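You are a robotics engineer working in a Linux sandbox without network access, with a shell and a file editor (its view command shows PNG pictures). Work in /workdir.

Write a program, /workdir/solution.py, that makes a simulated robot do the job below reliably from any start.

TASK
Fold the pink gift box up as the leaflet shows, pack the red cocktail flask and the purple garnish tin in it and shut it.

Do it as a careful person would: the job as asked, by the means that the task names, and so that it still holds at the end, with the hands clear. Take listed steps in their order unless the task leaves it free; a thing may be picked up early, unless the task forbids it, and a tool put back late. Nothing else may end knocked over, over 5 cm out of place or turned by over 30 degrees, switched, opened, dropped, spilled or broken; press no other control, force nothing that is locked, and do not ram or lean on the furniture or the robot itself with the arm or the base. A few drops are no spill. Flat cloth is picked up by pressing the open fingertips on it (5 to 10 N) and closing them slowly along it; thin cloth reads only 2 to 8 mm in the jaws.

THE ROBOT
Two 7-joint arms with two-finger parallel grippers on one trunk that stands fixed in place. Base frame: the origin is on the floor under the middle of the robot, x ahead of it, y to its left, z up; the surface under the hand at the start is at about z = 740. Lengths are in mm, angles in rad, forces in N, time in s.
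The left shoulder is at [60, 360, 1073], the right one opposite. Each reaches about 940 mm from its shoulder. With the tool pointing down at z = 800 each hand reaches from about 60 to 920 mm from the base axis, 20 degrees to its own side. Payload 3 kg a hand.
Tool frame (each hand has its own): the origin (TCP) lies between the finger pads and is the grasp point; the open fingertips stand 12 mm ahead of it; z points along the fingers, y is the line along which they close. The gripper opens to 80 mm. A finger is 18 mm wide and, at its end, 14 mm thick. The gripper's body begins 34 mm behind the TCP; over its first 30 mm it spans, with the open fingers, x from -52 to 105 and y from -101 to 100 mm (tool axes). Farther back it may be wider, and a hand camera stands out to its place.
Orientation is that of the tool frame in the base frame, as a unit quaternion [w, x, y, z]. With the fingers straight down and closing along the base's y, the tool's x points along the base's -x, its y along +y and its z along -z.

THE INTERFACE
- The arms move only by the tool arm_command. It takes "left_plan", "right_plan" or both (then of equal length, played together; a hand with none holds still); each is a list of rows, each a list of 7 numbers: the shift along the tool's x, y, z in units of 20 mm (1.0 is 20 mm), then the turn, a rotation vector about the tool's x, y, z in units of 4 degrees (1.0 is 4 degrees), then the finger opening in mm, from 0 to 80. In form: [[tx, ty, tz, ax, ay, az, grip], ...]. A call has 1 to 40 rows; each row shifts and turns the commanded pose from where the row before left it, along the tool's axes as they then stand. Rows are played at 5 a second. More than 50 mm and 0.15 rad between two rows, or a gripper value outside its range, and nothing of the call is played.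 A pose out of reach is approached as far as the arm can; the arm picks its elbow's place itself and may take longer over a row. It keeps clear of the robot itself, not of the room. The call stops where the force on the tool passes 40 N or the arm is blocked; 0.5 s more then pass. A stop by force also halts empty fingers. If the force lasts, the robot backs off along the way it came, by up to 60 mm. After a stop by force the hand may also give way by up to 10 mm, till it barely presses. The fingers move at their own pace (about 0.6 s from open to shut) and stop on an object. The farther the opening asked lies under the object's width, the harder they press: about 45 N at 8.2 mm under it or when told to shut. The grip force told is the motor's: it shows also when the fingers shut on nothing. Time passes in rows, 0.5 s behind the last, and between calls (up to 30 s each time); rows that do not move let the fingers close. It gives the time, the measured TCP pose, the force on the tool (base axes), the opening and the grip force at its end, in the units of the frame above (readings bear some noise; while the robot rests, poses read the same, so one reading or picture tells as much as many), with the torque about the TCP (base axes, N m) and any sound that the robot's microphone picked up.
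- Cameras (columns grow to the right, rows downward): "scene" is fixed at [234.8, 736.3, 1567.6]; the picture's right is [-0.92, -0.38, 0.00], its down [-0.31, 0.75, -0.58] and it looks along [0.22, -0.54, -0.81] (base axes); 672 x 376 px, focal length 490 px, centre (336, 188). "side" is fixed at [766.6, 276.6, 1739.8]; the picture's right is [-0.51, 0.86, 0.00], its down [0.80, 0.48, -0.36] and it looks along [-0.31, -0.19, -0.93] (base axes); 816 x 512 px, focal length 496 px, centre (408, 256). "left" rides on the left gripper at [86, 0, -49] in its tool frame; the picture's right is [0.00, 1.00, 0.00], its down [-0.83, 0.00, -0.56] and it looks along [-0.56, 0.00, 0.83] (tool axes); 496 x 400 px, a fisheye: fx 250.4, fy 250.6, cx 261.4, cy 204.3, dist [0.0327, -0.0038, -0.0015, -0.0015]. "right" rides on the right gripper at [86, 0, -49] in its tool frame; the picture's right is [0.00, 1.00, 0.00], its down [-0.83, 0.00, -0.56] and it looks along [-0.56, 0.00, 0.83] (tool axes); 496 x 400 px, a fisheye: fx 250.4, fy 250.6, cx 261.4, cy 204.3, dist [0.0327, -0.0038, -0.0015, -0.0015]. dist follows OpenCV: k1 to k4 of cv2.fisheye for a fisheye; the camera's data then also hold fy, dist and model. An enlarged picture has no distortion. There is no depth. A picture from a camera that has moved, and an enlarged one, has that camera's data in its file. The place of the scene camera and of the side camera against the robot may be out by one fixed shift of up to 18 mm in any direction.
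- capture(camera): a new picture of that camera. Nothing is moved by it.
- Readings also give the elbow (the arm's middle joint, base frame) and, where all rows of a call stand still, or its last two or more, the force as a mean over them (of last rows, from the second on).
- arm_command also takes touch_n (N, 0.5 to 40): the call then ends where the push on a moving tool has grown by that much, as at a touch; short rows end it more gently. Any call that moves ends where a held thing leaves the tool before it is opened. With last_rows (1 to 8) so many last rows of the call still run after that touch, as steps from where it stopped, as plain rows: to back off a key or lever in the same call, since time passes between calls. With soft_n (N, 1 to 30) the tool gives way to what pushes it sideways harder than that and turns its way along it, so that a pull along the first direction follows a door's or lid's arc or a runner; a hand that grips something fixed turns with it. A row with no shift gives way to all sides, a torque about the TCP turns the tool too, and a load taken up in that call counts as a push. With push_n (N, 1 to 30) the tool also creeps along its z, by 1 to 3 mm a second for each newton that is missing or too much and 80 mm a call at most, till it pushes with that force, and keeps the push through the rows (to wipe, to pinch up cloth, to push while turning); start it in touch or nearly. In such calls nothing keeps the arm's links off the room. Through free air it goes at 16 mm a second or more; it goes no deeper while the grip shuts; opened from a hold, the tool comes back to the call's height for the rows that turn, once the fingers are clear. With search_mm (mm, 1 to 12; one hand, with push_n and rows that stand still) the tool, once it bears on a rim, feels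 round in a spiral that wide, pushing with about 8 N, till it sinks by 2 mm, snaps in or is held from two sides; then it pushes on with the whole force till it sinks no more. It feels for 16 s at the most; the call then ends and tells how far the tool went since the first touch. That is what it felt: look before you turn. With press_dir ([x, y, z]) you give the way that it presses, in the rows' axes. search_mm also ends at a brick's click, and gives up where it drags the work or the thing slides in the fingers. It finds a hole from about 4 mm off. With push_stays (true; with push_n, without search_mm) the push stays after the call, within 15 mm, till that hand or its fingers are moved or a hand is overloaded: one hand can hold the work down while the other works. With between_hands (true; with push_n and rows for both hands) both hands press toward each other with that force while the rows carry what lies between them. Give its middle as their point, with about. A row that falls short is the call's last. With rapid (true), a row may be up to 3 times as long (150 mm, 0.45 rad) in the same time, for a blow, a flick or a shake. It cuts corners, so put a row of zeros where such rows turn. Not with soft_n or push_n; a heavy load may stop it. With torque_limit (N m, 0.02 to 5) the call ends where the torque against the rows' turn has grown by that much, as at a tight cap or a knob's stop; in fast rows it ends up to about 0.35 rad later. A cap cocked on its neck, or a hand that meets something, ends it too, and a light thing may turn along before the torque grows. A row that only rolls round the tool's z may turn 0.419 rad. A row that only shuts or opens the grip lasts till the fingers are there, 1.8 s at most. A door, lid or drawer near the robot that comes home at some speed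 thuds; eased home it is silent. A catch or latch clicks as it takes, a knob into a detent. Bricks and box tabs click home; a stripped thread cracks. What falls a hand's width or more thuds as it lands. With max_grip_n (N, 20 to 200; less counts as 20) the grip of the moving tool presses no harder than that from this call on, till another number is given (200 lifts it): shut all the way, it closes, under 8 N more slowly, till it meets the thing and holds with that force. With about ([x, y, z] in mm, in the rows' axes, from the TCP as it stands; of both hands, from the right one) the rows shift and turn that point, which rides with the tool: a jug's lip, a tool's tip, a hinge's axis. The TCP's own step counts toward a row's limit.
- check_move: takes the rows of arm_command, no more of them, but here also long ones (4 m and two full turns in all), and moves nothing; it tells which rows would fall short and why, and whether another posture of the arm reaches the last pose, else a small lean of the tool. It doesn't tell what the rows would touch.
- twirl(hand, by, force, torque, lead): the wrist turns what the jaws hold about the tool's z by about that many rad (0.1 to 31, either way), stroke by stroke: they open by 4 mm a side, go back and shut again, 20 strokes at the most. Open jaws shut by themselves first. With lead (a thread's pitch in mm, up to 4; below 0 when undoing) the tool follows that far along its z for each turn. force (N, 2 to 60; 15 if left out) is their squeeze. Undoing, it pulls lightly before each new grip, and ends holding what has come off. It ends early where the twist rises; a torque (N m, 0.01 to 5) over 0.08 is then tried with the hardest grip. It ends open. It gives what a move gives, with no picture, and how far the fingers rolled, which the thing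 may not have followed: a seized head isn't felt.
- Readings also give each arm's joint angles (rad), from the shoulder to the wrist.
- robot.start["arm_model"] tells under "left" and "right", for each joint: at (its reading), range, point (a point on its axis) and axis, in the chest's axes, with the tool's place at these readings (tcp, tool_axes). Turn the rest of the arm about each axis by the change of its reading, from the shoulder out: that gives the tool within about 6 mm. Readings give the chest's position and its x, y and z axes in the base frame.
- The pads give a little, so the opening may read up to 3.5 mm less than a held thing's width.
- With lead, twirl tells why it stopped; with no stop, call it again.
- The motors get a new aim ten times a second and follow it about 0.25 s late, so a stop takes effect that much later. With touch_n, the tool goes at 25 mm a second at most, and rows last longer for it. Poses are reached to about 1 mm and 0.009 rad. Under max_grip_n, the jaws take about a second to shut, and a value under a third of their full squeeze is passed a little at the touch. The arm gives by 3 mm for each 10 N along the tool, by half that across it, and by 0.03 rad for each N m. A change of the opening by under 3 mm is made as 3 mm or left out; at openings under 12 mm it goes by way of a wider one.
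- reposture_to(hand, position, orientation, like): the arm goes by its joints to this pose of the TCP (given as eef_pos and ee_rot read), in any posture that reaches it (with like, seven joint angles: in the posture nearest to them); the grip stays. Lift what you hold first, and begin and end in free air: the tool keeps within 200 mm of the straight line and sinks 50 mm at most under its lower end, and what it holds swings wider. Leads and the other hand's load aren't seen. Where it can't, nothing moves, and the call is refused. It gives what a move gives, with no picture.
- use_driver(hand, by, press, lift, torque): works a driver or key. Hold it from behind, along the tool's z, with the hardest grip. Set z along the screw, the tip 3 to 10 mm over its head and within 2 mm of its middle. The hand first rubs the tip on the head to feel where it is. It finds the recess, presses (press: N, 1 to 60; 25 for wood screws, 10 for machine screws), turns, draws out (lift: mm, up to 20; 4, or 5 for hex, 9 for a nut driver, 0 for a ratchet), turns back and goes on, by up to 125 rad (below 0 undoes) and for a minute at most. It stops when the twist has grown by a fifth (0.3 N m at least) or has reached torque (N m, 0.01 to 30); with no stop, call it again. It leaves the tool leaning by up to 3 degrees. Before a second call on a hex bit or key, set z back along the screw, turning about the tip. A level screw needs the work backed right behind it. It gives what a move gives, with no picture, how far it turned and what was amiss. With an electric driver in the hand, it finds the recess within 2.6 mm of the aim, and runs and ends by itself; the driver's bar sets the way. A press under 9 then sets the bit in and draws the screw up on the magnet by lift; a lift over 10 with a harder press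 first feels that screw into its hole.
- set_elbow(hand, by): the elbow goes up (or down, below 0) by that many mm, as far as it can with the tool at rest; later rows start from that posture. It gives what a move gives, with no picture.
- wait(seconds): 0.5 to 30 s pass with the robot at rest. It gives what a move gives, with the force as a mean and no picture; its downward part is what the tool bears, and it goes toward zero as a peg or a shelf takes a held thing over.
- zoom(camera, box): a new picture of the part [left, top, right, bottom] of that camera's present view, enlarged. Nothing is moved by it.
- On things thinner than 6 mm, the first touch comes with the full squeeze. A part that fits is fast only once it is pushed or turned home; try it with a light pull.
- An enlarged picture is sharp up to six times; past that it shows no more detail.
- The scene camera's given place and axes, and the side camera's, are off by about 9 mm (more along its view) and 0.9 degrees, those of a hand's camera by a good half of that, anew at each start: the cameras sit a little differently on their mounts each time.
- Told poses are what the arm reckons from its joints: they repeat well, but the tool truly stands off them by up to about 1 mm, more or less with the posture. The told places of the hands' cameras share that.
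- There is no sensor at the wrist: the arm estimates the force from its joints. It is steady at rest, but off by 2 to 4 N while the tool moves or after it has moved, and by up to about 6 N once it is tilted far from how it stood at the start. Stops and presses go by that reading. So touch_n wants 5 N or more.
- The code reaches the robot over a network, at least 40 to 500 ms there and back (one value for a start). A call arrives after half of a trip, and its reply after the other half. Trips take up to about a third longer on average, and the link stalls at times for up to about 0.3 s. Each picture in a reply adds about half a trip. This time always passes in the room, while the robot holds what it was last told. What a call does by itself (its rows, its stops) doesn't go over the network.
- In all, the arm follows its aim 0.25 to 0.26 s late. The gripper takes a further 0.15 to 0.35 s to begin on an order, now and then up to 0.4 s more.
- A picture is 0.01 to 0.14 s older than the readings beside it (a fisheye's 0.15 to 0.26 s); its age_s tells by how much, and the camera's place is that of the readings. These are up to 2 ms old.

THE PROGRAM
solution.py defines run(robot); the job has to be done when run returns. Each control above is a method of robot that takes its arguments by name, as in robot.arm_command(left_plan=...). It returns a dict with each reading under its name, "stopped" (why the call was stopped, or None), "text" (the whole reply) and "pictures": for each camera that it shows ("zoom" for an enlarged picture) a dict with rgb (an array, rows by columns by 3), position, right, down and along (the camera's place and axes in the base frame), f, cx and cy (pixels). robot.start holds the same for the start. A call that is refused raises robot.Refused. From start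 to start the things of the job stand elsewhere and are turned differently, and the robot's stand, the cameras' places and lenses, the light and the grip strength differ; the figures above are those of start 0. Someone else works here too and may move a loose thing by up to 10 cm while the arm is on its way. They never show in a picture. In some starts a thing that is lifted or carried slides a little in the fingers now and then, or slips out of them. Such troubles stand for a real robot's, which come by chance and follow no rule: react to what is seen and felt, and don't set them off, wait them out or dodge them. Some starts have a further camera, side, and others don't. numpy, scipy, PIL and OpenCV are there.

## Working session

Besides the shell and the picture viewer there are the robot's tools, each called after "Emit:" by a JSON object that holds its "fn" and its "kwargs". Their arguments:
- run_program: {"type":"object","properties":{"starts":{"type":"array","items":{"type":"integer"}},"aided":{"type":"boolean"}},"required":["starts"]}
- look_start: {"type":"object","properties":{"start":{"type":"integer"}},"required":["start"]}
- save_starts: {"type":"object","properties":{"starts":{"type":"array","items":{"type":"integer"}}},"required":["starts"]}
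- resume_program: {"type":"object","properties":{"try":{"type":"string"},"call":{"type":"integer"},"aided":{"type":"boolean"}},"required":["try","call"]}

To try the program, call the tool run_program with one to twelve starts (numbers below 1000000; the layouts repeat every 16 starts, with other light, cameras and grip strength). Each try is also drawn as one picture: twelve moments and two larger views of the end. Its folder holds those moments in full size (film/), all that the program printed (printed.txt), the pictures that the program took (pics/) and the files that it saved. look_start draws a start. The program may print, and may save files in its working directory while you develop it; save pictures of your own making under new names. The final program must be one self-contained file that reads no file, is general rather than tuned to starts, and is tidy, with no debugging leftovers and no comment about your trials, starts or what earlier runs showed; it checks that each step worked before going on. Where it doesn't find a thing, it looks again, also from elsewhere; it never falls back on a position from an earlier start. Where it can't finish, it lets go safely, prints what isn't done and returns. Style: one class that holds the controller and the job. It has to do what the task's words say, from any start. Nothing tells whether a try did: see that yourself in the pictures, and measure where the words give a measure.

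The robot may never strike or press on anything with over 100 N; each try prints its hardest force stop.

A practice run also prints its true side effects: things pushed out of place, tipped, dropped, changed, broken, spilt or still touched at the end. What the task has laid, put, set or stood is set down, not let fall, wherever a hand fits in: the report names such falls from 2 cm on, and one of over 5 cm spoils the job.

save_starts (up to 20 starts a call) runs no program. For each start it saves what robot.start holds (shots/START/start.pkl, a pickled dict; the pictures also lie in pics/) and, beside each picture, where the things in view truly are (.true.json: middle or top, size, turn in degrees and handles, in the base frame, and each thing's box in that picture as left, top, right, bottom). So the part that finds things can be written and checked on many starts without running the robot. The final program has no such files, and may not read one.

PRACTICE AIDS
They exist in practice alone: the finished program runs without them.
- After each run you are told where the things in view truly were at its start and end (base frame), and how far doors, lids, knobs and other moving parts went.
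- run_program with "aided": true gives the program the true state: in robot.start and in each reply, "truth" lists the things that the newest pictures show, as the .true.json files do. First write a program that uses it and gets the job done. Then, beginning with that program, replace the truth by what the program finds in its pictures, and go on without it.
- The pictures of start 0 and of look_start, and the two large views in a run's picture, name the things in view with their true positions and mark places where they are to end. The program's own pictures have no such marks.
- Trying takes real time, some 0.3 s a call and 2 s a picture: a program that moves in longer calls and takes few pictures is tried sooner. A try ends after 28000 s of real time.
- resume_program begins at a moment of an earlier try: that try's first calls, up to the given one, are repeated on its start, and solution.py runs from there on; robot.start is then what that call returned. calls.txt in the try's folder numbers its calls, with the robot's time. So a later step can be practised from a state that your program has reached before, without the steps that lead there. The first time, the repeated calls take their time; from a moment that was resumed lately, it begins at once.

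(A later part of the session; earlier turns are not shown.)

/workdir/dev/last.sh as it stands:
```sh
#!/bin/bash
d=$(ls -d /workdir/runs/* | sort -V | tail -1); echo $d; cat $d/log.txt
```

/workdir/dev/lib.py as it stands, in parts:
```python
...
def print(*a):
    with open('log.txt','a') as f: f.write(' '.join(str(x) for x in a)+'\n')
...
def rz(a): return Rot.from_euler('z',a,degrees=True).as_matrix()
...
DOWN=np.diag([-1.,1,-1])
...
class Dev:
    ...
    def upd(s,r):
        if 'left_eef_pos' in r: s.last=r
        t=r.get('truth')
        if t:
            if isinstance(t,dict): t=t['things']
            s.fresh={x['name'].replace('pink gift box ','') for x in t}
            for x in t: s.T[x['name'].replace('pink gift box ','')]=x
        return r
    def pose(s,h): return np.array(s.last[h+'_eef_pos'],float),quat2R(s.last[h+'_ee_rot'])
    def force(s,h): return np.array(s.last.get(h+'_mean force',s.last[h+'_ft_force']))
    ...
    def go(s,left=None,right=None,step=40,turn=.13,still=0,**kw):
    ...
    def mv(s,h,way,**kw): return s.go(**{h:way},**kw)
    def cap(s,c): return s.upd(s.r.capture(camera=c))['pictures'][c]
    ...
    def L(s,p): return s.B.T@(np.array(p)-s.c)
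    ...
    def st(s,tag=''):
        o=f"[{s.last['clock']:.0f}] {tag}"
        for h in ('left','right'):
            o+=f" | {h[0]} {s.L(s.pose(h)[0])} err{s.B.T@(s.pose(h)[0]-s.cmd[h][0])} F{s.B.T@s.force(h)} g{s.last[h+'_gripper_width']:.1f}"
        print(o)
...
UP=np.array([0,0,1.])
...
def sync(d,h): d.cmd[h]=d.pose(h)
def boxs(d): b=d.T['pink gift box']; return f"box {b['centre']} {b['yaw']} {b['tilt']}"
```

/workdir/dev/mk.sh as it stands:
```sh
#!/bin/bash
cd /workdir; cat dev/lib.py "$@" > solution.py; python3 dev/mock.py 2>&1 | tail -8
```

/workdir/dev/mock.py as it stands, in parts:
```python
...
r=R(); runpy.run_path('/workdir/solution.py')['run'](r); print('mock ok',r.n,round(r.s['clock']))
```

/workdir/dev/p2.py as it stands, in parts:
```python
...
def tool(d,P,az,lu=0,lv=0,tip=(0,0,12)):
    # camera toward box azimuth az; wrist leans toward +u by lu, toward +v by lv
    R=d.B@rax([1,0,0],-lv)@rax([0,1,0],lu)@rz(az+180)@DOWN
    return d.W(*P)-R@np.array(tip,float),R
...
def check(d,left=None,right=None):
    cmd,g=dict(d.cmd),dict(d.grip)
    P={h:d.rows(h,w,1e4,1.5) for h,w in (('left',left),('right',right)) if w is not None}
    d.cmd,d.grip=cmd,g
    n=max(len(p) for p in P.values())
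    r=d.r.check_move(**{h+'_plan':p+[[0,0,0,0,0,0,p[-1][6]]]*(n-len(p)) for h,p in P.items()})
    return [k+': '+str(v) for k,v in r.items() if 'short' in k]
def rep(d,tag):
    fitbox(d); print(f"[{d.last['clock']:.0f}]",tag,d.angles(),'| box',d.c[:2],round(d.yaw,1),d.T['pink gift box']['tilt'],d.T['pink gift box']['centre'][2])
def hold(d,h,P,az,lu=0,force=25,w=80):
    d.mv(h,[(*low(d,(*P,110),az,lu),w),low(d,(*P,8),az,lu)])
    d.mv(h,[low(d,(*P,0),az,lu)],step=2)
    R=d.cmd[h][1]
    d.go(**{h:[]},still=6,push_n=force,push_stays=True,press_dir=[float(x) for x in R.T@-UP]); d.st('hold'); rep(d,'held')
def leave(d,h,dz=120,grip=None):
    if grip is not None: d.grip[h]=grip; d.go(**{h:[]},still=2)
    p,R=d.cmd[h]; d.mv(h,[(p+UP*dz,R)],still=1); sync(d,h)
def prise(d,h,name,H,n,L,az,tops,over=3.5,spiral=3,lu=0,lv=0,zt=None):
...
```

```bash
cd /workdir && dev/last.sh
```

```text
/workdir/runs/013_start5
[0] start fw=-0 iw=-0 lfe=-0 llw=0 ls=-0 l=0 lf=0 rbe=0 rfe=-0 rlw=0 rs=-0 wt=-0 | box [588.4  75.1] 81.7 0 741.0
[10] hold | l [281.4 181.9 260.4] err[-0.2  0.9  0.4] F[-0.9  2.4  1.1] g79.9 | r [-45.3  15.   17.7] err[0. 0. 0.] F[-3.7  5.  27.6] g79.9
[10] held bw=0 fw=-0 iw=-0 lbe=0 lfe=-0 llw=-0 ls=0 l=-0 lf=0 rbe=0 rfe=-0 rlw=0 rs=0 wt=-0 | box [588.3  75. ] 81.7 0 741.0
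[]
side over 2 tilt 0 rows 2 z0 -0.5 F [-2. -5.  4.] e [ 0.4 -2.3  1.2] a0 0.0 -> angle 9.4 F [-0.2 -6.9 -2.6] c [588.5  75. ]
side over 4 tilt 0 rows 2 z0 -0.5 F [ -2.5 -10.    1.8] e [ 0.9 -3.9  1.5] a0 0.1 -> angle 10.1 F [-0.5 -8.4  1.3] c [588.   75.8]
side over 6 tilt 0 rows 2 z0 -0.5 F [  0.4 -13.3   2.3] e [ 2.  -4.7  1.8] a0 0.4 -> angle 11.0 F [  0.2 -12.9  -1. ] c [587.6  76.5]
side over 2 tilt -2 rows 2 z0 -0.5 F [-2.5 -7.   0. ] e [ 0.4 -2.8  1.4] a0 0.1 -> angle 9.6 F [-2.  -6.4 -2.1] c [586.3  77.1]
side over 4 tilt -2 rows 2 z0 -0.5 F [-3.  -9.7  0.2] e [ 0.3 -4.2  1.8] a0 0.5 -> angle 10.5 F [ -0.1 -10.2  -1.8] c [586.6  77.2]
side over 6 tilt -2 rows 2 z0 -0.5 F [ -0.9 -14.7   1.1] e [ 0.6 -5.9  2.1] a0 0.5 -> angle 10.9 F [ -0.7 -13.1   1.3] c [586.1  77.3]
side over 2 tilt 2 rows 2 z0 -0.5 F [-1.4 -5.9  2.6] e [ 0.2 -2.8  1.2] a0 0.0 -> angle 9.9 F [-1.9 -9.2  0.3] c [585.   77.9]
side over 4 tilt 2 rows 2 z0 -0.5 F [ -4.6 -11.5   1.4] e [ 0.5 -4.1  1.5] a0 0.3 -> angle 10.8 F [-2.4 -9.9  0.4] c [585.7  78. ]
side over 6 tilt 2 rows 2 z0 -0.5 F [ -3.6 -14.3   0.6] e [ 0.4 -5.8  1.5] a0 0.1 -> angle 11.2 F [ -0.2 -13.8  -0.4] c [585.6  78.1]
side over 4 tilt 0 rows 1 z0 -0.5 F [-3.7 -6.3  2.9] e [ 0.4 -4.6  1.4] a0 0.1 -> angle 9.4 F [ -1.  -12.   -0.5] c [585.1  78.4]
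side over 4 tilt 0 rows 5 z0 -0.5 F [-2.5 -6.   1. ] e [ 0.3 -4.4  1.2] a0 0.2 -> angle 9.1 F [-1.5 -8.7 -2.3] c [585.1  78.6]
side over 4 tilt 0 rows 2 z0 -2.5 F [-2.9 -2.5  5.5] e [ 0.1 -4.3  3.4] a0 0.3 -> angle 10.1 F [-4.2 -9.8 -2. ] c [585.1  78.6]
    1 0.1 [-2.9 -7.9  1.7] [ 0.  -4.2  0.6]
    2 0.8 [-2.4 -8.4  1.1] [ 0.2 -4.4  0.6]
    3 0.8 [-2.4 -8.5  0.7] [ 0.3 -4.4 -0.2]
    4 2.0 [-2.3 -9.1 -0.3] [ 0.2 -4.5  0. ]
    5 2.6 [-2.7 -8.5 -0.1] [ 0.2 -4.4 -0.3]
    6 3.6 [-2.8 -8.9  0. ] [ 0.2 -4.2 -0.2]
    7 4.4 [-3.  -8.8 -0.3] [ 0.1 -4.1 -0.3]
    8 5.0 [-2.9 -9.  -0.3] [ 0.5 -4.3 -0.6]
side over 4 tilt 0 rows 2 z0 -0.5 F [-2.6 -6.9  3.5] e [ 0.  -4.3  1.4] a0 0.1 -> angle 5.0 F [-2.9 -9.  -0.3] c [585.1  78.7]
back over 2 tilt 0 rows 2 z0 -0.5 F [-0.9 -3.1  3.3] e [ 0.5 -2.6  1.4] a0 0.8 -> angle 8.3 F [-0.8 -1.6 -3.1] c [585.1  78.7]
back over 4 tilt 0 rows 2 z0 -0.5 F [-4.1 -6.6  2.6] e [ 0.2 -3.1  1.3] a0 0.3 -> angle 8.7 F [-2.3 -6.1 -0.4] c [585.3  78.7]
back over 6 tilt 0 rows 2 z0 -0.5 F [ -4.1 -10.7   2.8] e [-0.1 -4.9  1.5] a0 0.2 -> angle 9.1 F [-3.6 -9.2 -0.7] c [585.6  78.7]
back over 4 tilt 0 rows 1 z0 -0.5 F [-5.1 -6.3  5.6] e [ 0.6 -3.4  1.5] a0 0.4 -> angle 8.6 F [-2.5 -5.9 -1.1] c [585.2  78.9]
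back over 4 tilt 0 rows 5 z0 -0.5 F [-1.5 -5.1  3.3] e [ 0.2 -3.4  1.5] a0 0.3 -> angle 8.4 F [-3.1 -7.6 -3.3] c [585.3  78.9]
back over 4 tilt 0 rows 2 z0 -2.5 F [-1.9 -4.5  4.7] e [ 0.  -4.7  3.5] a0 0.4 -> angle 8.9 F [-2.1 -4.8 -1.5] c [585.4  78.9]
    1 0.2 [-1.5 -3.5  5.6] [-0.1 -3.2  0.6]
    2 0.2 [-1.3 -5.1  3.7] [-0.1 -3.2 -0.2]
    3 0.2 [-1.5 -5.8  2.1] [-0.1 -3.1 -0.9]
    4 1.1 [-2.3 -6.4  0.4] [-0.2 -3.1 -1.1]
    5 1.7 [-1.7 -6.4  0.3] [-0.3 -2.9 -1.3]
    6 2.2 [-1.4 -6.5  0.5] [-0.3 -2.8 -1.6]
    7 3.0 [-1.4 -6.9  0.3] [-0.1 -2.8 -1.5]
    8 3.5 [-1.4 -6.9  0.2] [-0.  -2.7 -1.9]
back over 4 tilt 0 rows 2 z0 -0.5 F [-1.5 -3.5  5.5] e [-0.1 -3.2  1.4] a0 0.2 -> angle 3.5 F [-1.4 -6.9  0.2] c [585.6  78.9]
pad over 2 tilt 3 rows 2 z0 -0.5 F [-1.5 -3.6  3.5] e [ 0.  -3.3  0.8] a0 1.0 -> angle 9.0 F [-2.6 -5.8 -3. ] c [585.7  78.9]
pad over 4 tilt 3 rows 2 z0 -0.5 F [-3.5 -6.3  1.9] e [-0.  -4.2  0.7] a0 0.2 -> angle 8.8 F [-1.9 -6.8 -0.9] c [585.7  78.9]
pad over 6 tilt 3 rows 2 z0 -0.5 F [ -4.4 -10.2   3. ] e [-0.1 -6.   0.4] a0 0.3 -> angle 10.2 F [ -2.9 -12.1   0.3] c [585.7  78.9]
pad over 2 tilt 6 rows 2 z0 -0.5 F [-1.3 -4.1  4.9] e [ 0.3 -3.5  0.7] a0 0.1 -> angle 0.7 F [-2.6 -0.8  1.4] c [585.3  79.1]
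pad over 4 tilt 6 rows 2 z0 -0.5 F [-1.1 -5.8  2.3] e [-0.1 -4.2  0.7] a0 0.7 -> angle 10.0 F [ -3.4 -10.3  -0.4] c [585.4  79.1]
pad over 6 tilt 6 rows 2 z0 -0.5 F [ -3.9 -11.2   2.3] e [ 0.1 -5.7  0.8] a0 0.1 -> angle 9.5 F [ -1.7 -11.1  -0.2] c [585.4  79.1]
pad over 4 tilt 3 rows 1 z0 -0.5 F [-0.6 -6.1  4.7] e [-0.  -4.2  0.7] a0 0.1 -> angle 8.8 F [ -2.4 -10.8  -0.4] c [585.   79.2]
pad over 4 tilt 3 rows 5 z0 -0.5 F [-3.4 -4.9  4.1] e [-0.4 -4.6  0.5] a0 0.4 -> angle 9.0 F [-2.9 -9.6 -1.6] c [585.   79.2]
pad over 4 tilt 3 rows 2 z0 -2.5 F [-2.1 -4.5  5.4] e [-0.1 -4.8  2.3] a0 0.3 -> angle 8.7 F [-4.2 -9.6 -1.7] c [585.   79.2]
    1 0.5 [-1.2 -4.8  3.7] [-0.4 -4.2 -0. ]
    2 0.5 [-1.1 -4.9  3.7] [-0.4 -4.2 -0.8]
    3 0.6 [-1.4 -6.3  1.7] [-0.5 -4.1 -1.4]
    4 1.5 [-1.  -6.5  1.2] [-0.2 -4.2 -1.3]
    5 2.3 [-1.5 -6.2  1.3] [-0.4 -4.2 -1.4]
    6 2.7 [-3.4 -5.8  0.9] [-0.3 -4.2 -1.8]
    7 3.2 [-3.9 -5.7  0.8] [-0.1 -4.  -2.1]
    8 3.6 [-4.1 -5.6  0.7] [-0.1 -4.  -2.5]
pad over 4 tilt 3 rows 2 z0 -0.5 F [-1.7 -5.6  4.6] e [-0.4 -4.2  0.6] a0 0.4 -> angle 3.6 F [-4.1 -5.6  0.7] c [585.   79.3]
```

```bash
cd /workdir && cat > dev/e9.py <<'EOF'
def arc(d,h,name,H,n,L,az,over,spiral,angles,drop=0):
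    H=np.array([*H,0.]); N=np.array([*n,0.]); R=tool(d,H,az)[1]; m=R.T@d.B@N
    tip=(-8.8*np.sign(m[0]),0,12)
    def at(r,z): return tool(d,H+N*r+UP*z,az,0,0,tip)
    d.mv(h,[(*at(L+6,60),0),at(L+6,10)],still=1); sync(d,h)
    d.mv(h,[at(L+6,-1),at(L-over,-0.5)],step=3); d.st('edge')
    for a in angles:
        t=np.radians(a); r=L-over-spiral*a/42
        d.mv(h,[at(r*np.cos(t)+1.*np.sin(t),1.5+r*np.sin(t)-1.*np.cos(t)-drop*a/42)])
        p,R=d.pose(h); q=d.L(p+R@np.array(tip))-H; b=np.radians(d.T[name]['now']); rr,zz=q@N,q[2]-1.5
        print('  cmd',a,'got',d.T[name]['now'],'corner radial',round(rr*np.cos(b)+zz*np.sin(b),1),'normal',round(-rr*np.sin(b)+zz*np.cos(b),1),'F',d.B.T@d.force(h),'e',d.B.T@(p-d.cmd[h][0]),d.T['pink gift box']['centre'])
    d.mv(h,[at(L+10,60)]); rep(d,'after')
def run(robot):
    d=Dev(robot); d.cap('left'); rep(d,'start')
    d.mv('left',[([450,380,1000],DOWN)])
    hold(d,'right',(-30,-55),0,-35)
    arc(d,'left','right side',(30,76.5),(0,1),53,90,3.5,3,(4,7,11,14,18,21,25,28,32,35,39,42))
    arc(d,'left','right side',(50,76.5),(0,1),53,90,3.5,3,(4,7,11,14,18,21,25,28,32,35,39,42),drop=3) if d.T['right side']['now']<3 else 0
EOF
dev/mk.sh dev/p2.py dev/e9.py
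```

```text
mock ok 34 42
```

Emit:
{"fn": "run_program", "kwargs": {"starts": [5], "aided": true}}

```text
start 5: the program ran to its end; ended at 40 s after 35 calls; force stops 2, the hardest at 40 N; side effects: none; picture: runs/014_start5/film.png
truly, at the start (base frame, mm): pink gift box middle [588.0, 75.0, 741.0], turned 172.0 degrees; red cocktail flask middle [637.0, -339.0, 749.0], turned 161.0 degrees; pink gift box inside top [588.0, 73.0, 743.0], turned 172.0 degrees; purple garnish tin middle [532.0, -333.0, 748.0], turned -108.0 degrees; pink gift box lid flap middle [543.0, -231.0, 741.0], turned to 0.0 degrees (shut 90.0, open 0.0); pink gift box right lid wing middle [466.0, -124.0, 741.0], turned to 0.0 degrees (shut 90.0, open 0.0); pink gift box lid middle [558.0, -134.0, 741.0], turned to 0.0 degrees (shut 90.0, open 0.0); pink gift box left lid wing middle [649.0, -151.0, 741.0], turned to 0.0 degrees (shut 90.0, open 0.0); pink gift box front wall middle [604.0, 182.0, 741.0], turned to -0.0 degrees (shut 90.0, open 0.0); pink gift box wall top middle [608.0, 212.0, 741.0], turned to -0.0 degrees (shut 90.0, open 0.0); pink gift box inner wall middle [613.0, 241.0, 741.0], turned to -0.0 degrees (shut 90.0, open 0.0); pink gift box left front ear middle [706.0, 167.0, 741.0], turned to -0.0 degrees (shut 90.0, open 0.0); pink gift box left side middle [690.0, 60.0, 741.0], turned to -0.0 degrees (shut 90.0, open 0.0); pink gift box right front ear middle [502.0, 196.0, 741.0], turned to -0.0 degrees (shut 90.0, open 0.0); pink gift box right side middle [486.0, 90.0, 741.0], turned to -0.0 degrees (shut 90.0, open 0.0); pink gift box right back ear middle [471.0, -16.0, 741.0], turned to 0.0 degrees (shut 90.0, open 0.0)
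truly, at the end (base frame, mm): pink gift box middle [594.0, 74.0, 741.0], turned 171.0 degrees; red cocktail flask middle [637.0, -339.0, 749.0], turned 161.0 degrees; pink gift box inside top [594.0, 73.0, 743.0], turned 171.0 degrees; purple garnish tin middle [532.0, -333.0, 748.0], turned -108.0 degrees; pink gift box left side middle [696.0, 58.0, 742.0], turned to 0.0 degrees (shut 90.0, open 0.0); pink gift box left back ear middle [678.0, -48.0, 742.0], turned to 0.1 degrees (shut 90.0, open 0.0); pink gift box back wall middle [576.0, -32.0, 741.0], turned to 0.0 degrees (shut 90.0, open 0.0); pink gift box right side middle [492.0, 91.0, 742.0], turned to 1.0 degrees (shut 90.0, open 0.0); pink gift box right front ear middle [510.0, 197.0, 742.0], turned to -0.0 degrees (shut 90.0, open 0.0); pink gift box left front ear middle [713.0, 164.0, 742.0], turned to 0.0 degrees (shut 90.0, open 0.0); pink gift box front wall middle [611.0, 181.0, 742.0], turned to 0.0 degrees (shut 90.0, open 0.0); pink gift box right back ear middle [475.0, -15.0, 742.0], turned to 0.0 degrees (shut 90.0, open 0.0); pink gift box wall top middle [616.0, 211.0, 742.0], turned to -0.0 degrees (shut 90.0, open 0.0); pink gift box lid middle [560.0, -134.0, 741.0], turned to -0.0 degrees (shut 90.0, open 0.0); pink gift box left lid wing middle [651.0, -152.0, 742.0], turned to 0.0 degrees (shut 90.0, open 0.0); pink gift box inner wall middle [621.0, 240.0, 742.0], turned to -0.0 degrees (shut 90.0, open 0.0)
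truly, parts that move: pink gift box lid flap turns from 90 (shut) to 0 (open) degrees: 0 at the start, 0 to 0 on the way, 0 at the end; pink gift box right lid wing turns from 90 (shut) to 0 (open) degrees: 0 at the start, 0 to 0 on the way, 0 at the end; pink gift box lid turns from 90 (shut) to 0 (open) degrees: 0 at the start, 0 to 0 on the way, -0 at the end; pink gift box left lid wing turns from 90 (shut) to 0 (open) degrees: 0 at the start, 0 to 0 on the way, 0 at the end; pink gift box front wall turns from 90 (shut) to 0 (open) degrees: -0 at the start, -0 to -0 on the way, 0 at the end; pink gift box wall top turns from 90 (shut) to 0 (open) degrees: -0 at the start, -0 to -0 on the way, -0 at the end; pink gift box inner wall turns from 90 (shut) to 0 (open) degrees: -0 at the start, -0 to -0 on the way, -0 at the end; pink gift box left front ear turns from 90 (shut) to 0 (open) degrees: -0 at the start, -0 to -0 on the way, 0 at the end
```

```bash
cd /workdir && dev/last.sh
```

```text
/workdir/runs/014_start5
[0] start fw=-0 iw=-0 lfe=-0 llw=0 ls=-0 l=0 lf=0 rbe=0 rfe=-0 rlw=0 rs=-0 wt=-0 | box [588.4  75.1] 81.7 0 741.0
[10] hold | l [281.7 182.  260.4] err[0.1 1.  0.4] F[ 0.7 -0.4  2.1] g79.9 | r [-29.5 -56.   17.9] err[0. 0. 0.] F[-1.9  5.6 22.7] g79.9
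[10] held bw=0 fw=-0 iw=-0 lbe=0 lfe=0 llw=0 ls=-0 l=-0 lf=0 rbe=0 rfe=-0 rlw=0 rs=0 wt=-0 | box [588.6  75.1] 81.7 0 741.0
  STOP stopped in row 8 (left hand): the force on the tool passed its limit at 40 N (the readings are from after the stop); the commanded pose is now the measured one
[15] edge | l [ 30.1 140.   12.7] err[0. 0. 0.] F[-1.4 -0.7  2. ] g10.0 | r [-29.5 -56.7  18.3] err[ 0.1 -0.8  0.4] F[1.3 0.1 2.2] g79.9
  cmd 4 got 0.6 corner radial 50.3 normal 0.8 F [-3.8  2.6 -0.9] e [ 0.1  1.2 -1.1] [590.0, 75.0, 741.0]
  cmd 7 got 1.1 corner radial 49.2 normal 4.0 F [-3.5 -0.8 -1.2] e [-0.5  0.4 -0.1] [591.0, 74.0, 741.0]
  cmd 11 got 1.1 corner radial 49.3 normal 6.9 F [-2.5 -0.5 -2.4] e [-0.2  1.2 -0.5] [591.0, 74.0, 741.0]
  cmd 14 got 1.1 corner radial 47.8 normal 9.1 F [-2.   0.3 -1.1] e [-0.4  0.3 -0.8] [591.0, 74.0, 741.0]
  cmd 18 got 1.1 corner radial 47.3 normal 12.6 F [-2.7  0.   0.9] e [-0.8  0.9 -0.4] [591.0, 74.0, 741.0]
  cmd 21 got 1.1 corner radial 45.7 normal 14.7 F [-2.2  0.3  0.3] e [-0.1  0.3 -0.7] [591.0, 74.0, 741.0]
  cmd 25 got 1.1 corner radial 44.2 normal 17.7 F [-2.   1.   0.5] e [ 0.1  0.2 -0.8] [591.0, 74.0, 741.0]
  cmd 28 got 1.1 corner radial 43.5 normal 19.9 F [-2.6  0.9  0.5] e [-0.8  0.7 -0.7] [591.0, 74.0, 741.0]
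  cmd 32 got 1.1 corner radial 41.5 normal 23.4 F [-2.1  1.8 -0.6] e [-0.5  0.5  0. ] [591.0, 74.0, 741.0]
  cmd 35 got 1.1 corner radial 39.9 normal 24.3 F [-2.   1.2 -0.5] e [-0.2  0.4 -1.1] [591.0, 74.0, 741.0]
  cmd 39 got 1.1 corner radial 38.0 normal 27.1 F [-3.9  2.   0.6] e [-0.4  0.6 -0.8] [591.0, 74.0, 741.0]
  cmd 42 got 1.1 corner radial 36.3 normal 29.8 F [-3.2  2.2  0.7] e [-0.3  0.5  0.1] [591.0, 74.0, 741.0]
[26] after bw=0 fw=0 iw=-0 lbe=0 lfe=0 llw=0 ls=-0 l=-0 lf=0 rbe=0 rfe=-0 rlw=0 rs=1 wt=-0 | box [591.4  74.7] 81.2 0 741.0
  STOP stopped in row 7 (left hand): the force on the tool passed its limit at 40 N (the readings are from after the stop); the commanded pose is now the measured one
[29] edge | l [ 49.5 142.2  12.6] err[0. 0. 0.] F[-0.6  0.6  2.3] g0.0 | r [-29.3 -53.6  18.3] err[-0.3 -0.3  0.4] F[ 1.3 -0.8  2. ] g79.9
  cmd 4 got 1.0 corner radial 49.6 normal 1.6 F [-1.4 -0.4  1. ] e [-0.   0.4  0.4] [594.0, 74.0, 742.0]
  cmd 7 got 1.0 corner radial 49.2 normal 3.8 F [-1.5 -0.8  0.3] e [-0.6  0.4  0.2] [594.0, 74.0, 741.0]
  cmd 11 got 1.0 corner radial 49.1 normal 6.1 F [-3.4 -0.2  0.1] e [-0.3  1.  -0.5] [594.0, 74.0, 741.0]
  cmd 14 got 1.0 corner radial 47.5 normal 8.7 F [-1.3  0.8 -0.6] e [ 0.1  0.  -0.3] [594.0, 74.0, 741.0]
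  cmd 18 got 1.0 corner radial 46.9 normal 11.9 F [-1.5  1.7  0. ] e [-0.4  0.6  0. ] [594.0, 74.0, 741.0]
  cmd 21 got 1.0 corner radial 46.3 normal 13.7 F [-2.2  1.2 -0.2] e [ 0.3  0.9 -0.3] [594.0, 74.0, 741.0]
  cmd 25 got 1.0 corner radial 44.4 normal 16.8 F [-2.5  1.8 -0.6] e [-0.2  0.4  0.1] [594.0, 74.0, 741.0]
  cmd 28 got 1.0 corner radial 43.0 normal 18.8 F [-2.1  1.1 -0.6] e [0.  0.2 0.2] [594.0, 74.0, 741.0]
  cmd 32 got 1.0 corner radial 41.2 normal 21.2 F [-2.4  2.1  0. ] e [-0.1  0.2  0. ] [594.0, 74.0, 741.0]
  cmd 35 got 1.0 corner radial 39.8 normal 22.6 F [-1.5  0.7 -1.2] e [ 0.3  0.3 -0.3] [594.0, 74.0, 741.0]
  cmd 39 got 1.0 corner radial 37.6 normal 24.9 F [-2.  -0.4  0.6] e [-0.2  0.2 -0.2] [594.0, 74.0, 741.0]
  cmd 42 got 1.0 corner radial 36.3 normal 26.7 F [-1.2  1.3  0.1] e [ 0.2  0.6 -0.1] [594.0, 74.0, 741.0]
[40] after bw=0 fw=0 iw=-0 lbe=0 lfe=0 llw=0 ls=0 l=-0 lf=0 rbe=0 rfe=-0 rlw=0 rs=1 wt=-0 | box [593.9  74.4] 80.6 0 741.0
```

```bash
cd /workdir
cat dev/e4.py dev/e5.py; cut -c1-220 runs/008_start5/log.txt | head -30; cut -c1-220 runs/009_start5/log.txt | head -30
```

```text
def prise(d,h,name,H,n,L,cam,a=4,sq=6,depth=4.5,top=32,dbg=False):
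    H=np.array([*H,0.]); N=np.array([*n,0.]); w=L+a+8
    def at(z): return tipose(d,H-N*a+UP*z,n,-2.2,-w/2,cam)
    d.mv(h,[(*at(100),w),at(12)],still=1); e=d.pose(h)[0]-d.cmd[h][0]; sync(d,h)
    d.mv(h,[at(3-depth)],step=4,still=1); d.st('press')
    w2=L+a-sq
    d.grip[h]=w2
    d.go(**{h:[]},still=3); d.st('squeeze'); print(d.last[h+'_finger_force'],boxs(d))
    w=d.last[h+'_gripper_width']
    p,R=d.cmd[h]; nn=d.B@N; y=R[:,1]*np.sign(R[:,1]@nn); ax=np.cross(nn,UP)
    piv=p+R[:,2]*12-y*(w/2+13)
    ts=[0,8,18,top+2.2] if dbg else [0,top+2.2]
    for t0,t1 in zip(ts,ts[1:]):
        way=[]
        for t in np.linspace(t0,t1,int((t1-t0)/4)+2)[1:]:
            Q=rax(ax,t); way.append((piv+Q@(p-piv),Q@R,w2 if t<16 else w2-3.2))
        d.mv(h,way); d.st(f'tilt {t1}'); print(d.last[h+'_finger_force'],d.T[name]['now'],boxs(d))
    d.cap(h)
    p,R=d.cmd[h]; d.mv(h,[(p+UP*5,R),(p+UP*5,R,w+10),(p+UP*5,R),(p+UP*80,R),at(120)]); d.cap(h); print('after',d.angles(),boxs(d)); sync(d,h)
def turn(d,h,name,H,n,L,cam,a0,tops,dwell=0):
    H=np.array([*H,1.5])
    def at(a,r): return tipose(d,H,n,a-90,0,cam,zoff=r)
    r=L-8
    t=np.radians(d.T[name]['now']); 
    d.mv(h,[(*at(a0,r+70),50),at(a0,r)],still=1); d.st('fork'); print(d.T[name]['now'],boxs(d))
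    for top in tops:
        d.grip[h]=0; d.go(**{h:[]},still=3,max_grip_n=20); d.st('pinch'); print(d.last[h+'_finger_force'],d.T[name]['now'],boxs(d))
        d.mv(h,[at(a,r) for a in np.linspace(a0,top,int(abs(top-a0)/6)+2)[1:]],still=1); d.st('turned'); print(d.T[name]['now'],boxs(d))
        if dwell: d.upd(d.r.wait(seconds=dwell))
        d.grip[h]=50; d.go(**{h:[]},still=3); print('released',d.T[name]['now'],boxs(d)); a0=top
    d.upd(d.r.wait(seconds=8)); print('later',d.T[name]['now'])
    d.mv(h,[at(a0,r+40),at(90,r+90)]); d.cap(h); print('after',d.angles(),boxs(d)); sync(d,h)
def run(robot):
    d=Dev(robot); d.setbox()
    prise(d,'left','left side',(0,-76.5),(0,-1),53,(-1,0),dbg=True); d.setbox()
    if d.T['left side']['now']>15: turn(d,'left','left side',(0,-76.5),(0,-1),53,(-1,0),58,[70,90,110]); d.setbox()
    d.mv('left',[([450,400,1000],DOWN)])
    prise(d,'right','lid flap',(-287.5,0),(-1,0),44,(0,1)); d.setbox()
    if d.T['lid flap']['now']>15: turn(d,'right','lid flap',(-287.5,0),(-1,0),44,(0,1),60,[90],dwell=10); d.setbox()
def prise(d,h,name,H,n,L,cam,a=4,sq=6,depth=8,top=32,t0=-1.,pre=3):
    print('---',name,a,sq,depth,t0,pre)
    H=np.array([*H,0.]); N=np.array([*n,0.]); w=L+a+6; nn=d.B@N;  ax=np.cross(nn,UP)
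    def at(z): return tipose(d,H-N*a+UP*z,n,t0,-w/2,cam)
    def st(t):
        p,R=d.pose(h); y=R[:,1]*np.sign(R[:,1]@nn); g=d.last[h+'_gripper_width']; A=p+R[:,2]*12-y*g/2; Bq=A+y*g
        print(t,'tilt %.1f'%np.degrees(np.arcsin(y[2])),'A',d.L(A),'B',d.L(Bq),'g',g,'ff',d.last[h+'_finger_force'],'F',d.B.T@d.force(h),'M %.2f'%(ax@d.last[h+'_moment']),'ang',d.T[name]['now'],boxs(d))
    d.mv(h,[(*at(60),w),at(12)],still=1); st('free'); sync(d,h)
    d.mv(h,[at(3-depth)],step=4,still=1); st('press')
    w2=L+a-sq
    d.grip[h]=w2
    d.go(**{h:[]},still=pre); st('squeeze')
    w=d.last[h+'_gripper_width']
    p,R=d.cmd[h]; y=R[:,1]*np.sign(R[:,1]@nn)
    piv=p+R[:,2]*12-y*(w/2+10)
    ts=[0,6,top]
    for t0_,t1 in zip(ts,ts[1:]):
        way=[]
        for t in np.linspace(t0_,t1,int((t1-t0_)/6)+2)[1:]:
            Q=rax(ax,t); way.append((piv+Q@(p-piv),Q@R,w2 if t<16 else w2-3.2))
        d.mv(h,way); st(f'tilt {t1}')
        if t1==6: d.zoom(h,[100,230,400,400])
    p,R=d.cmd[h]; d.mv(h,[(p+UP*10,R),(p+UP*10,R,w+10),(p+UP*10,R),(p+UP*50,R),at(90)]); print('after',d.T[name]['now'],boxs(d)); sync(d,h); d.setbox()
def run(robot):
    d=Dev(robot); d.setbox(); d.cap('left')
    prise(d,'left','left side',(0,-76.5),(0,-1),53,(-1,0),t0=-.5,sq=8,pre=1)
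    prise(d,'left','inner wall',(134.5,0),(1,0),56.5,(0,1),t0=-1,sq=12,a=8,pre=1)
    d.mv('left',[([450,400,1000],DOWN)]); d.cap('right')
    prise(d,'right','lid flap',(-287.5,0),(-1,0),44,(0,1),t0=0,sq=8,pre=1)
--- left side 4 8 8 -0.5 1
free tilt -0.4 A [  0.  -72.4  11.6] B [  -0.  -135.3   11.2] g 62.9 ff 0.0 F [-1.5  0.8  0.8] M -0.12 ang -0.0 box [588.0, 75.0, 741.0] 172.0 0
press tilt -1.5 A [ -0.1 -72.4   3.5] B [  -0.2 -136.4    1.7] g 64.0 ff 2.6 F [ 0.7  4.4 16.1] M -0.75 ang 0.0 box [588.0, 75.0, 741.0] 172.0 0
squeeze tilt -1.2 A [ -0.5 -80.2   3.3] B [  -0.6 -130.1    2.3] g 50.0 ff 2.7 F [ 0.3  3.2 15.5] M -0.60 ang 0.1 box [588.0, 74.0, 741.0] 172.0 0
tilt 6 tilt 5.0 A [ -0.8 -80.4   3.7] B [  -0.6 -129.4    8. ] g 49.2 ff 1.1 F [-0.5  4.6 14.1] M -0.51 ang 0.1 box [588.0, 74.0, 741.0] 172.0 0
tilt 32 tilt 30.9 A [ -0.6 -79.4   9.4] B [  -0.6 -118.5   32.8] g 45.5 ff 0.1 F [-0.5  7.3 14.1] M -0.41 ang 0.1 box [589.0, 74.0, 741.0] 172.0 0
after 0.2 box [585.0, 74.0, 741.0] 172.0 0
--- inner wall 8 12 8 -1 1
free tilt -0.9 A [125.5   1.5  11.5] B [196.2   1.5  10.3] g 70.7 ff 0.1 F [-1.8  0.7  0.5] M 0.37 ang 0.0 box [585.0, 74.0, 741.0] 172.0 0
press tilt -1.7 A [126.3  -1.    3. ] B [197.   -1.3   1. ] g 70.7 ff 0.1 F [-1.   8.6 16.5] M -0.25 ang 0.0 box [586.0, 74.0, 741.0] 172.0 0
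squeeze tilt -1.8 A [134.3  -2.4   3.5] B [189.3  -2.1   1.7] g 55.1 ff 8.4 F [-2.2  5.3 17.2] M -0.16 ang 0.1 box [586.0, 72.0, 742.0] 172.0 0
tilt 6 tilt 4.1 A [134.5  -2.5   3.5] B [189.2  -2.2   7.4] g 54.8 ff 7.3 F [ 4.5  5.3 13. ] M -0.50 ang 3.6 box [586.0, 72.0, 742.0] 172.0 0
tilt 32 tilt 30.1 A [134.7  -3.4   9. ] B [178.2  -2.6  34.3] g 50.3 ff 4.3 F [ 2.3  2.9 17.2] M -0.24 ang 21.0 box [586.0, 72.0, 742.0] 172.0 0
after 3.9 box [585.0, 68.0, 742.0] 172.0 0
--- lid flap 4 8 8 0 1
free tilt -0.0 A [-283.5    0.2   11.8] B [-337.5    0.3   11.8] g 54.0 ff 0.1 F [0.4 0.1 0.5] M 0.12 ang 0.0 box [585.0, 68.0, 742.0] 172.0 0
press tilt -0.9 A [-283.3   -0.7    3. ] B [-336.9   -0.9    2.2] g 53.6 ff 0.0 F [-1.3  4.7 21.2] M -0.11 ang 0.1 box [585.0, 68.0, 742.0] 172.0 0
squeeze tilt -0.1 A [-290.5   -2.1    3.4] B [-330.1   -2.3    3.4] g 39.6 ff 0.1 F [-0.9  3.4 19.3] M 0.28 ang -0.0 box [586.0, 69.0, 742.0] 172.0 0
tilt 6 tilt 4.9 A [-290.6   -2.3    3.4] B [-329.6   -2.4    6.7] g 39.2 ff 0.1 F [-2.3  2.7 15.2] M -0.26 ang 0.1 box [586.0, 69.0, 742.0] 172.0 0
tilt 32 tilt 31.3 A [-289.3   -2.6    8.8] B [-319.1   -2.5   26.9] g 34.8 ff 0.2 F [-1.6 -0.8 15.1] M -0.40 ang 0.2 box [586.0, 68.0, 742.0] 172.0 0
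after 0.3 box [587.0, 72.0, 742.0] 172.0 0
--- left side None 7 34 8
free tilt -1.0 A [  0.1 -52.3  11.9] B [   0.1 -132.2   10.5] g 79.9 ff 0.0 F [-2.2  0.7  1. ] ang -0.0 box [588.0, 75.0, 741.0] 172.0 0
press tilt -1.5 A [  0.  -52.4   3.4] B [  -0.1 -132.2    1.4] g 79.9 ff 0.1 F [ 0.8  4.9 15.5] ang 0.0 box [588.0, 75.0, 741.0] 172.0 0
squeeze tilt -1.5 A [ -0.1 -61.6   3.2] B [  -0.2 -127.1    1.6] g 65.5 ff 4.0 F [ 0.4  2.6 15.4] ang 0.7 box [585.0, 75.0, 741.0] 172.0 0
tilt tilt 9.1 A [ -0.6 -62.4   4.5] B [  -0.6 -123.    14.2] g 61.4 ff 0.2 F [-2.7  4.4 10.3] ang 0.8 box [586.0, 74.0, 741.0] 172.0 0
tilt tilt 23.6 A [ -0.2 -64.5   8.3] B [  -0.3 -115.    30.4] g 55.1 ff 0.1 F [ 0.5  5.2 11.9] ang 0.8 box [589.0, 74.0, 741.0] 172.0 0
tilt tilt 33.4 A [ -0.4 -64.7  10.1] B [  -0.3 -107.9   38.6] g 51.8 ff 0.0 F [-1.1  6.5 13.4] ang 0.8 box [590.0, 74.0, 741.0] 172.0 0
after 0.8 box [593.0, 74.0, 742.0] 172.0 0
--- lid flap None 7 34 8
free tilt -0.9 A [-263.2    0.2   11.4] B [-334.2    0.2   10.2] g 71.0 ff 0.0 F [ 0.4 -0.5  0.5] ang 0.0 box [593.0, 74.0, 742.0] 172.0 0
press tilt -1.8 A [-262.5   -0.4    2.9] B [-333.2   -0.7    0.7] g 70.7 ff 0.1 F [-1.   3.7 15.9] ang 0.1 box [593.0, 74.0, 742.0] 172.0 0
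  STOP stopped in row 1 (right hand): the force on the tool passed its limit at 40 N (the readings are from after the stop); the commanded pose is now the measured one
squeeze tilt -1.9 A [-263.5   -0.6    3.3] B [-332.    -0.8    1.1] g 68.5 ff 0.1 F [-0.8  4.6 17.9] ang 1.2 box [592.0, 81.0, 741.0] 172.0 0
tilt tilt 33.4 A [-273.4   -2.4    9.8] B [-309.2   -2.2   33.4] g 42.9 ff 0.1 F [-0.5 -1.9 11.1] ang 1.3 box [593.0, 71.0, 742.0] 172.0 0
after 1.3 box [592.0, 68.0, 742.0] 172.0 0
```

```bash
cd /workdir && cat > dev/p3.py <<'EOF'
def pinchpose(d,H,n,a,az,r,lu=0):
    # tool astride a wall that stands at angle a on the crease H, TCP r from the crease
    t=np.radians(a); P=np.array([*H,1.5])+r*(np.array([*n,0])*np.cos(t)+UP*np.sin(t))
    return tool(d,P,az,lu+(90-a)*n[0],(90-a)*n[1],(0,0,0))
def shut(d,h,w=0,**kw):
    d.grip[h]=w; d.go(**{h:[]},still=2,**kw); return d.last[h+'_gripper_width']
def carry(d,h,c,yaw):
    p,R=d.cmd[h]; c=np.array([*c,740.]); way=[]
    for k in np.linspace(0,1,9)[1:]:
        Q=rz((yaw-d.yaw)*k); way.append((d.c+(c-d.c)*k+Q@(p-d.c),Q@R))
    d.mv(h,way,step=15,turn=.06,still=1)
def ear(d,h,name,su,sv,tops,az0,a0=0,r=36,z=44):
    H=np.array([78.2*su,76.5*sv,z])
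    def at(a):
        t=np.radians(a); return tool(d,H+r*np.array([su*np.cos(t),-sv*np.sin(t),0]),az0-su*sv*a,tip=(0,0,0))
    p,R=at(a0); d.mv(h,[(p+UP*70,R,30),(p,R)],still=1)
    for top in tops:
        w=shut(d,h); rep(d,f'pinched {w}') if 0 else 0
        d.mv(h,[at(a) for a in np.linspace(a0,top,int(abs(top-a0)/7)+2)[1:]],still=1); b=d.T[name]['now']
        shut(d,h,45); print(name,'w',w,'top',top,'got',b,'rest',d.T[name]['now'],boxs(d)); a0=top
    leave(d,h,70); rep(d,'ear done')
EOF
cat > dev/e10.py <<'EOF'
def run(robot):
    d=Dev(robot); d.cap('left'); rep(d,'start')
    d.mv('left',[([450,380,1000],DOWN)])
    hold(d,'right',(-30,-55),0,-35)
    prise(d,'left','right side',(30,76.5),(0,1),53,90,[70,90,105,112])
    d.upd(d.r.wait(seconds=10)); rep(d,'later')
    leave(d,'right'); d.mv('right',[([450,-250,1000],DOWN)])
    a=d.T['right side']['now']
    d.mv('left',[(*pinchpose(d,(0,76.5),(0,1),a,0,110),40),pinchpose(d,(0,76.5),(0,1),a,0,43)],still=1)
    print('pinch',shut(d,'left')); rep(d,'pinched')
    carry(d,'left',(560,190),90); rep(d,'carried')
    leave(d,'left',100,40); d.cap('left'); rep(d,'left')
    d.mv('left',[tool(d,(200,0,200),90)])
    a=d.T['right side']['now']
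    for lu in (-15,-25,-35):
      for az in (0,180):
        print(lu,az,check(d,right=[pinchpose(d,(-30,76.5),(0,1),a,az,120,lu),pinchpose(d,(-30,76.5),(0,1),a,az,46,lu)],left=[d.cmd['left']]*2+[tool(d,(30,-140,100),90),tool(d,(30,-140,0),90),tool(d,(30,-65,36),90)]))
EOF
dev/mk.sh dev/p2.py dev/p3.py dev/e10.py
```

```text
mock ok 23 49
```

Emit:
{"fn": "run_program", "kwargs": {"starts": [10], "aided": true}}

```text
start 10: the program ran to its end; ended at 57 s after 32 calls; force stops 1, the hardest at 40 N; side effects: none; picture: runs/015_start10/film.png
truly, at the start (base frame, mm): pink gift box middle [651.0, 149.0, 741.0], turned -165.0 degrees; red cocktail flask middle [637.0, -246.0, 749.0], turned -106.0 degrees; pink gift box inside top [651.0, 147.0, 743.0], turned -165.0 degrees; purple garnish tin middle [806.0, -267.0, 748.0], turned 112.0 degrees; pink gift box right front ear middle [524.0, 226.0, 741.0], turned to -0.0 degrees (shut 90.0, open 0.0); pink gift box wall top middle [615.0, 282.0, 741.0], turned to -0.0 degrees (shut 90.0, open 0.0); pink gift box front wall middle [623.0, 253.0, 741.0], turned to -0.0 degrees (shut 90.0, open 0.0); pink gift box inner wall middle [607.0, 311.0, 741.0], turned to -0.0 degrees (shut 90.0, open 0.0); pink gift box right side middle [551.0, 122.0, 741.0], turned to -0.0 degrees (shut 90.0, open 0.0); pink gift box left front ear middle [723.0, 279.0, 741.0], turned to -0.0 degrees (shut 90.0, open 0.0); pink gift box right lid wing middle [617.0, -82.0, 741.0], turned to 0.0 degrees (shut 90.0, open 0.0); pink gift box lid flap middle [731.0, -150.0, 741.0], turned to 0.0 degrees (shut 90.0, open 0.0); pink gift box left side middle [751.0, 176.0, 741.0], turned to -0.0 degrees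 (shut 90.0, open 0.0); pink gift box right back ear middle [579.0, 18.0, 741.0], turned to 0.0 degrees (shut 90.0, open 0.0); pink gift box lid middle [706.0, -55.0, 741.0], turned to 0.0 degrees (shut 90.0, open 0.0); pink gift box back wall middle [679.0, 44.0, 741.0], turned to -0.0 degrees (shut 90.0, open 0.0)
truly, at the end (base frame, mm): pink gift box middle [655.0, 150.0, 742.0], turned -165.0 degrees; red cocktail flask middle [637.0, -246.0, 749.0], turned -106.0 degrees; pink gift box inside top [656.0, 148.0, 743.0], turned -165.0 degrees; purple garnish tin middle [806.0, -267.0, 748.0], turned 112.0 degrees; pink gift box inner wall middle [613.0, 312.0, 742.0], turned to -0.0 degrees (shut 90.0, open 0.0); pink gift box wall top middle [621.0, 284.0, 742.0], turned to -0.0 degrees (shut 90.0, open 0.0); pink gift box front wall middle [628.0, 255.0, 742.0], turned to 0.1 degrees (shut 90.0, open 0.0); pink gift box right front ear middle [529.0, 228.0, 746.0], turned to -0.0 degrees (shut 90.0, open 0.0); pink gift box left front ear middle [728.0, 280.0, 742.0], turned to 0.0 degrees (shut 90.0, open 0.0); pink gift box right side middle [556.0, 124.0, 746.0], turned to 9.5 degrees (shut 90.0, open 0.0); pink gift box left side middle [755.0, 176.0, 742.0], turned to -0.0 degrees (shut 90.0, open 0.0); leaflet middle [894.0, 390.0, 873.0], turned -90.0 degrees; pink gift box right lid wing middle [620.0, -81.0, 741.0], turned to -0.0 degrees (shut 90.0, open 0.0); pink gift box back wall middle [683.0, 45.0, 742.0], turned to 0.0 degrees (shut 90.0, open 0.0); pink gift box right back ear middle [583.0, 20.0, 746.0], turned to 0.0 degrees (shut 90.0, open 0.0); pink gift box left back ear middle [782.0, 72.0, 742.0], turned to 0.2 degrees (shut 90.0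, open 0.0)
truly, parts that move: pink gift box right front ear turns from 90 (shut) to 0 (open) degrees: -0 at the start, -0 to -0 on the way, -0 at the end; pink gift box wall top turns from 90 (shut) to 0 (open) degrees: -0 at the start, -0 to -0 on the way, -0 at the end; pink gift box front wall turns from 90 (shut) to 0 (open) degrees: -0 at the start, -0 to 0.1 on the way, 0.1 at the end; pink gift box inner wall turns from 90 (shut) to 0 (open) degrees: -0 at the start, -0 to -0 on the way, -0 at the end; pink gift box right side turns from 90 (shut) to 0 (open) degrees: -0 at the start, -0 to 9.5 on the way, 9.5 at the end; pink gift box left front ear turns from 90 (shut) to 0 (open) degrees: -0 at the start, -0 to -0 on the way, 0 at the end; pink gift box right lid wing turns from 90 (shut) to 0 (open) degrees: 0 at the start, 0 to 0 on the way, -0 at the end; pink gift box lid flap turns from 90 (shut) to 0 (open) degrees: 0 at the start, 0 to 0 on the way, 0 at the end
```

```bash
cd /workdir && dev/last.sh | cut -c1-260
```

```text
/workdir/runs/015_start10
[0] start bw=-0 fw=-0 iw=-0 lfe=-0 ls=-0 l=0 lf=0 rbe=0 rfe=-0 rlw=0 rs=-0 wt=-0 | box [651.  148.9] 105.1 0 741.0
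[8] hold | l [275.6 134.6 259.5] err[ 0.2  0.7 -0.5] F[-1.  -0.9 -0.7] g80.0 | r [-28.5 -57.8  17.9] err[0. 0. 0.] F[-0.6  9.3 21.1] g80.0
[8] held bw=0 fw=-0 iw=-0 lbe=0 lfe=0 llw=0 ls=0 l=-0 lf=0 rbe=0 rfe=-0 rlw=0 rs=0 wt=-0 | box [653.  149.9] 105.1 0 741.0
[14] edge | l [ 30.3 137.6  12.3] err[0.3 2.8 0.8] F[1.9 8.1 3.7] g0.0 | r [-29.  -55.8  17.9] err[ 0.  -0.2  0. ] F[-0.   5.3 24.9] g80.0
[16] arc | l [ 30.  104.7  47.5] err[ 0.  -0.1 -0.5] F[-0.2 -0.1 -0.7] g0.0 | r [-29.6 -58.1  17.9] err[-0.6 -2.5  0. ] F[ 1.7 -2.1 24.1] g79.7
[16] right side at 70 bw=0 fw=0 iw=-0 lbe=0 lfe=0 llw=0 ls=0 l=-0 lf=0 rbe=0 rfe=-0 rlw=0 rs=10 wt=-0 | box [656.1 150.7] 104.5 0 741.0
[17]   back bw=0 fw=0 iw=-0 lbe=0 lfe=0 llw=0 ls=0 l=-0 lf=0 rbe=0 rfe=-0 rlw=0 rs=10 wt=-0 | box [656.1 150.7] 104.5 0 741.0
[19] arc | l [30.3 86.7 48.2] err[0.3 0.  0.2] F[ 0.8  0.1 -0.9] g0.0 | r [-28.9 -55.3  17.9] err[-0.6 -2.5  0. ] F[ 1.7 -1.5 24.3] g79.7
[19] right side at 90 bw=0 fw=0 iw=-0 lbe=0 lfe=0 llw=0 ls=0 l=-0 lf=0 rbe=0 rfe=-0 rlw=0 rs=10 wt=-0 | box [656.1 150.7] 104.5 0 741.0
[20]   back bw=0 fw=0 iw=-0 lbe=0 lfe=0 llw=0 ls=0 l=-0 lf=0 rbe=0 rfe=-0 rlw=0 rs=10 wt=-0 | box [656.1 150.7] 104.5 0 741.0
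[22] arc | l [29.6 77.5 48.4] err[-0.4  0.   0.4] F[ 0.2  0.  -0.8] g0.0 | r [-28.9 -55.3  17.9] err[-0.6 -2.5  0. ] F[ 1.6 -1.8 24.5] g79.7
[22] right side at 105 bw=0 fw=0 iw=-0 lbe=0 lfe=0 llw=0 ls=0 l=-0 lf=0 rbe=0 rfe=-0 rlw=0 rs=10 wt=-0 | box [656.1 150.7] 104.5 0 741.0
[23]   back bw=0 fw=0 iw=-0 lbe=0 lfe=0 llw=0 ls=0 l=-0 lf=0 rbe=0 rfe=-0 rlw=0 rs=10 wt=-0 | box [656.1 150.7] 104.5 0 741.0
[24] arc | l [29.3 72.4 48. ] err[-0.7 -0.4 -0. ] F[-0.7 -0.4  0.2] g0.0 | r [-28.9 -55.3  17.9] err[-0.6 -2.5  0. ] F[ 1.7 -1.4 24. ] g79.7
[24] right side at 112 bw=0 fw=0 iw=-0 lbe=0 lfe=0 llw=0 ls=0 l=-0 lf=0 rbe=0 rfe=-0 rlw=0 rs=10 wt=-0 | box [656.1 150.7] 104.5 0 741.0
[25]   back bw=0 fw=0 iw=-0 lbe=0 lfe=0 llw=0 ls=0 l=-0 lf=0 rbe=0 rfe=-0 rlw=0 rs=10 wt=-0 | box [655.9 150.7] 104.6 0 741.0
  NOTE left hand out of reach, approached as far as the arm can: row 2 (row 2: the arm would meet the other arm; short by 25.0 mm and 0.0 rad)
  SHORT left 24.7 0.01
[26]   rest bw=0 fw=0 iw=-0 lbe=0 lfe=0 llw=0 ls=0 l=-0 lf=0 rbe=0 rfe=-0 rlw=0 rs=10 wt=-0 | box [655.8 150.5] 104.7 0 741.0
[37] later bw=0 fw=0 iw=-0 lbe=0 lfe=0 llw=0 ls=0 l=-0 lf=0 rbe=0 rfe=-0 rlw=0 rs=10 wt=-0 | box [655.8 150.3] 104.6 0 741.0
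  SHORT right 18.5 0.0
  STOP stopped in row 12 (left hand): the force on the tool passed its limit at 40 N (the readings are from after the stop); the commanded pose is now the measured one
pinch 0.0
[46] pinched bw=0 fw=0 iw=-0 lbe=0 lfe=0 llw=0 ls=-0 l=-0 lf=0 rbe=0 rfe=-0 rlw=-0 rs=10 wt=-0 | box [655.3 150. ] 104.5 0 742.0
[50] carried bw=0 fw=0 iw=-0 lbe=0 lfe=0 llw=0 ls=-0 l=-0 lf=0 rbe=0 rfe=-0 rlw=-0 rs=10 wt=-0 | box [655.4 150.1] 104.6 0 742.0
[53] left bw=0 fw=0 iw=-0 lbe=0 lfe=0 llw=0 ls=-0 l=-0 lf=0 rbe=0 rfe=-0 rlw=-0 rs=10 wt=-0 | box [655.4 150.1] 104.6 0 742.0
-15 0 ['right hand would fall short: row 2, 3, 4, 5 (row 2: joint 5 at its end (1 is at the shoulder); short by 130.0 mm and 0.559 rad; another posture of the arm reaches the last pose)']
-15 180 []
-25 0 ['right hand would fall short: row 2, 3, 4, 5 (row 2: joint 5 at its end (1 is at the shoulder); short by 110.0 mm and 0.454 rad; another posture of the arm reaches the last pose)']
-25 180 []
-35 0 []
-35 180 ['right hand would fall short: row 2, 3, 4, 5 (row 2: joint 5, 7 at its end (1 is at the shoulder); short by 66.0 mm and 0.419 rad; another posture of the arm reaches the last pose)']
```

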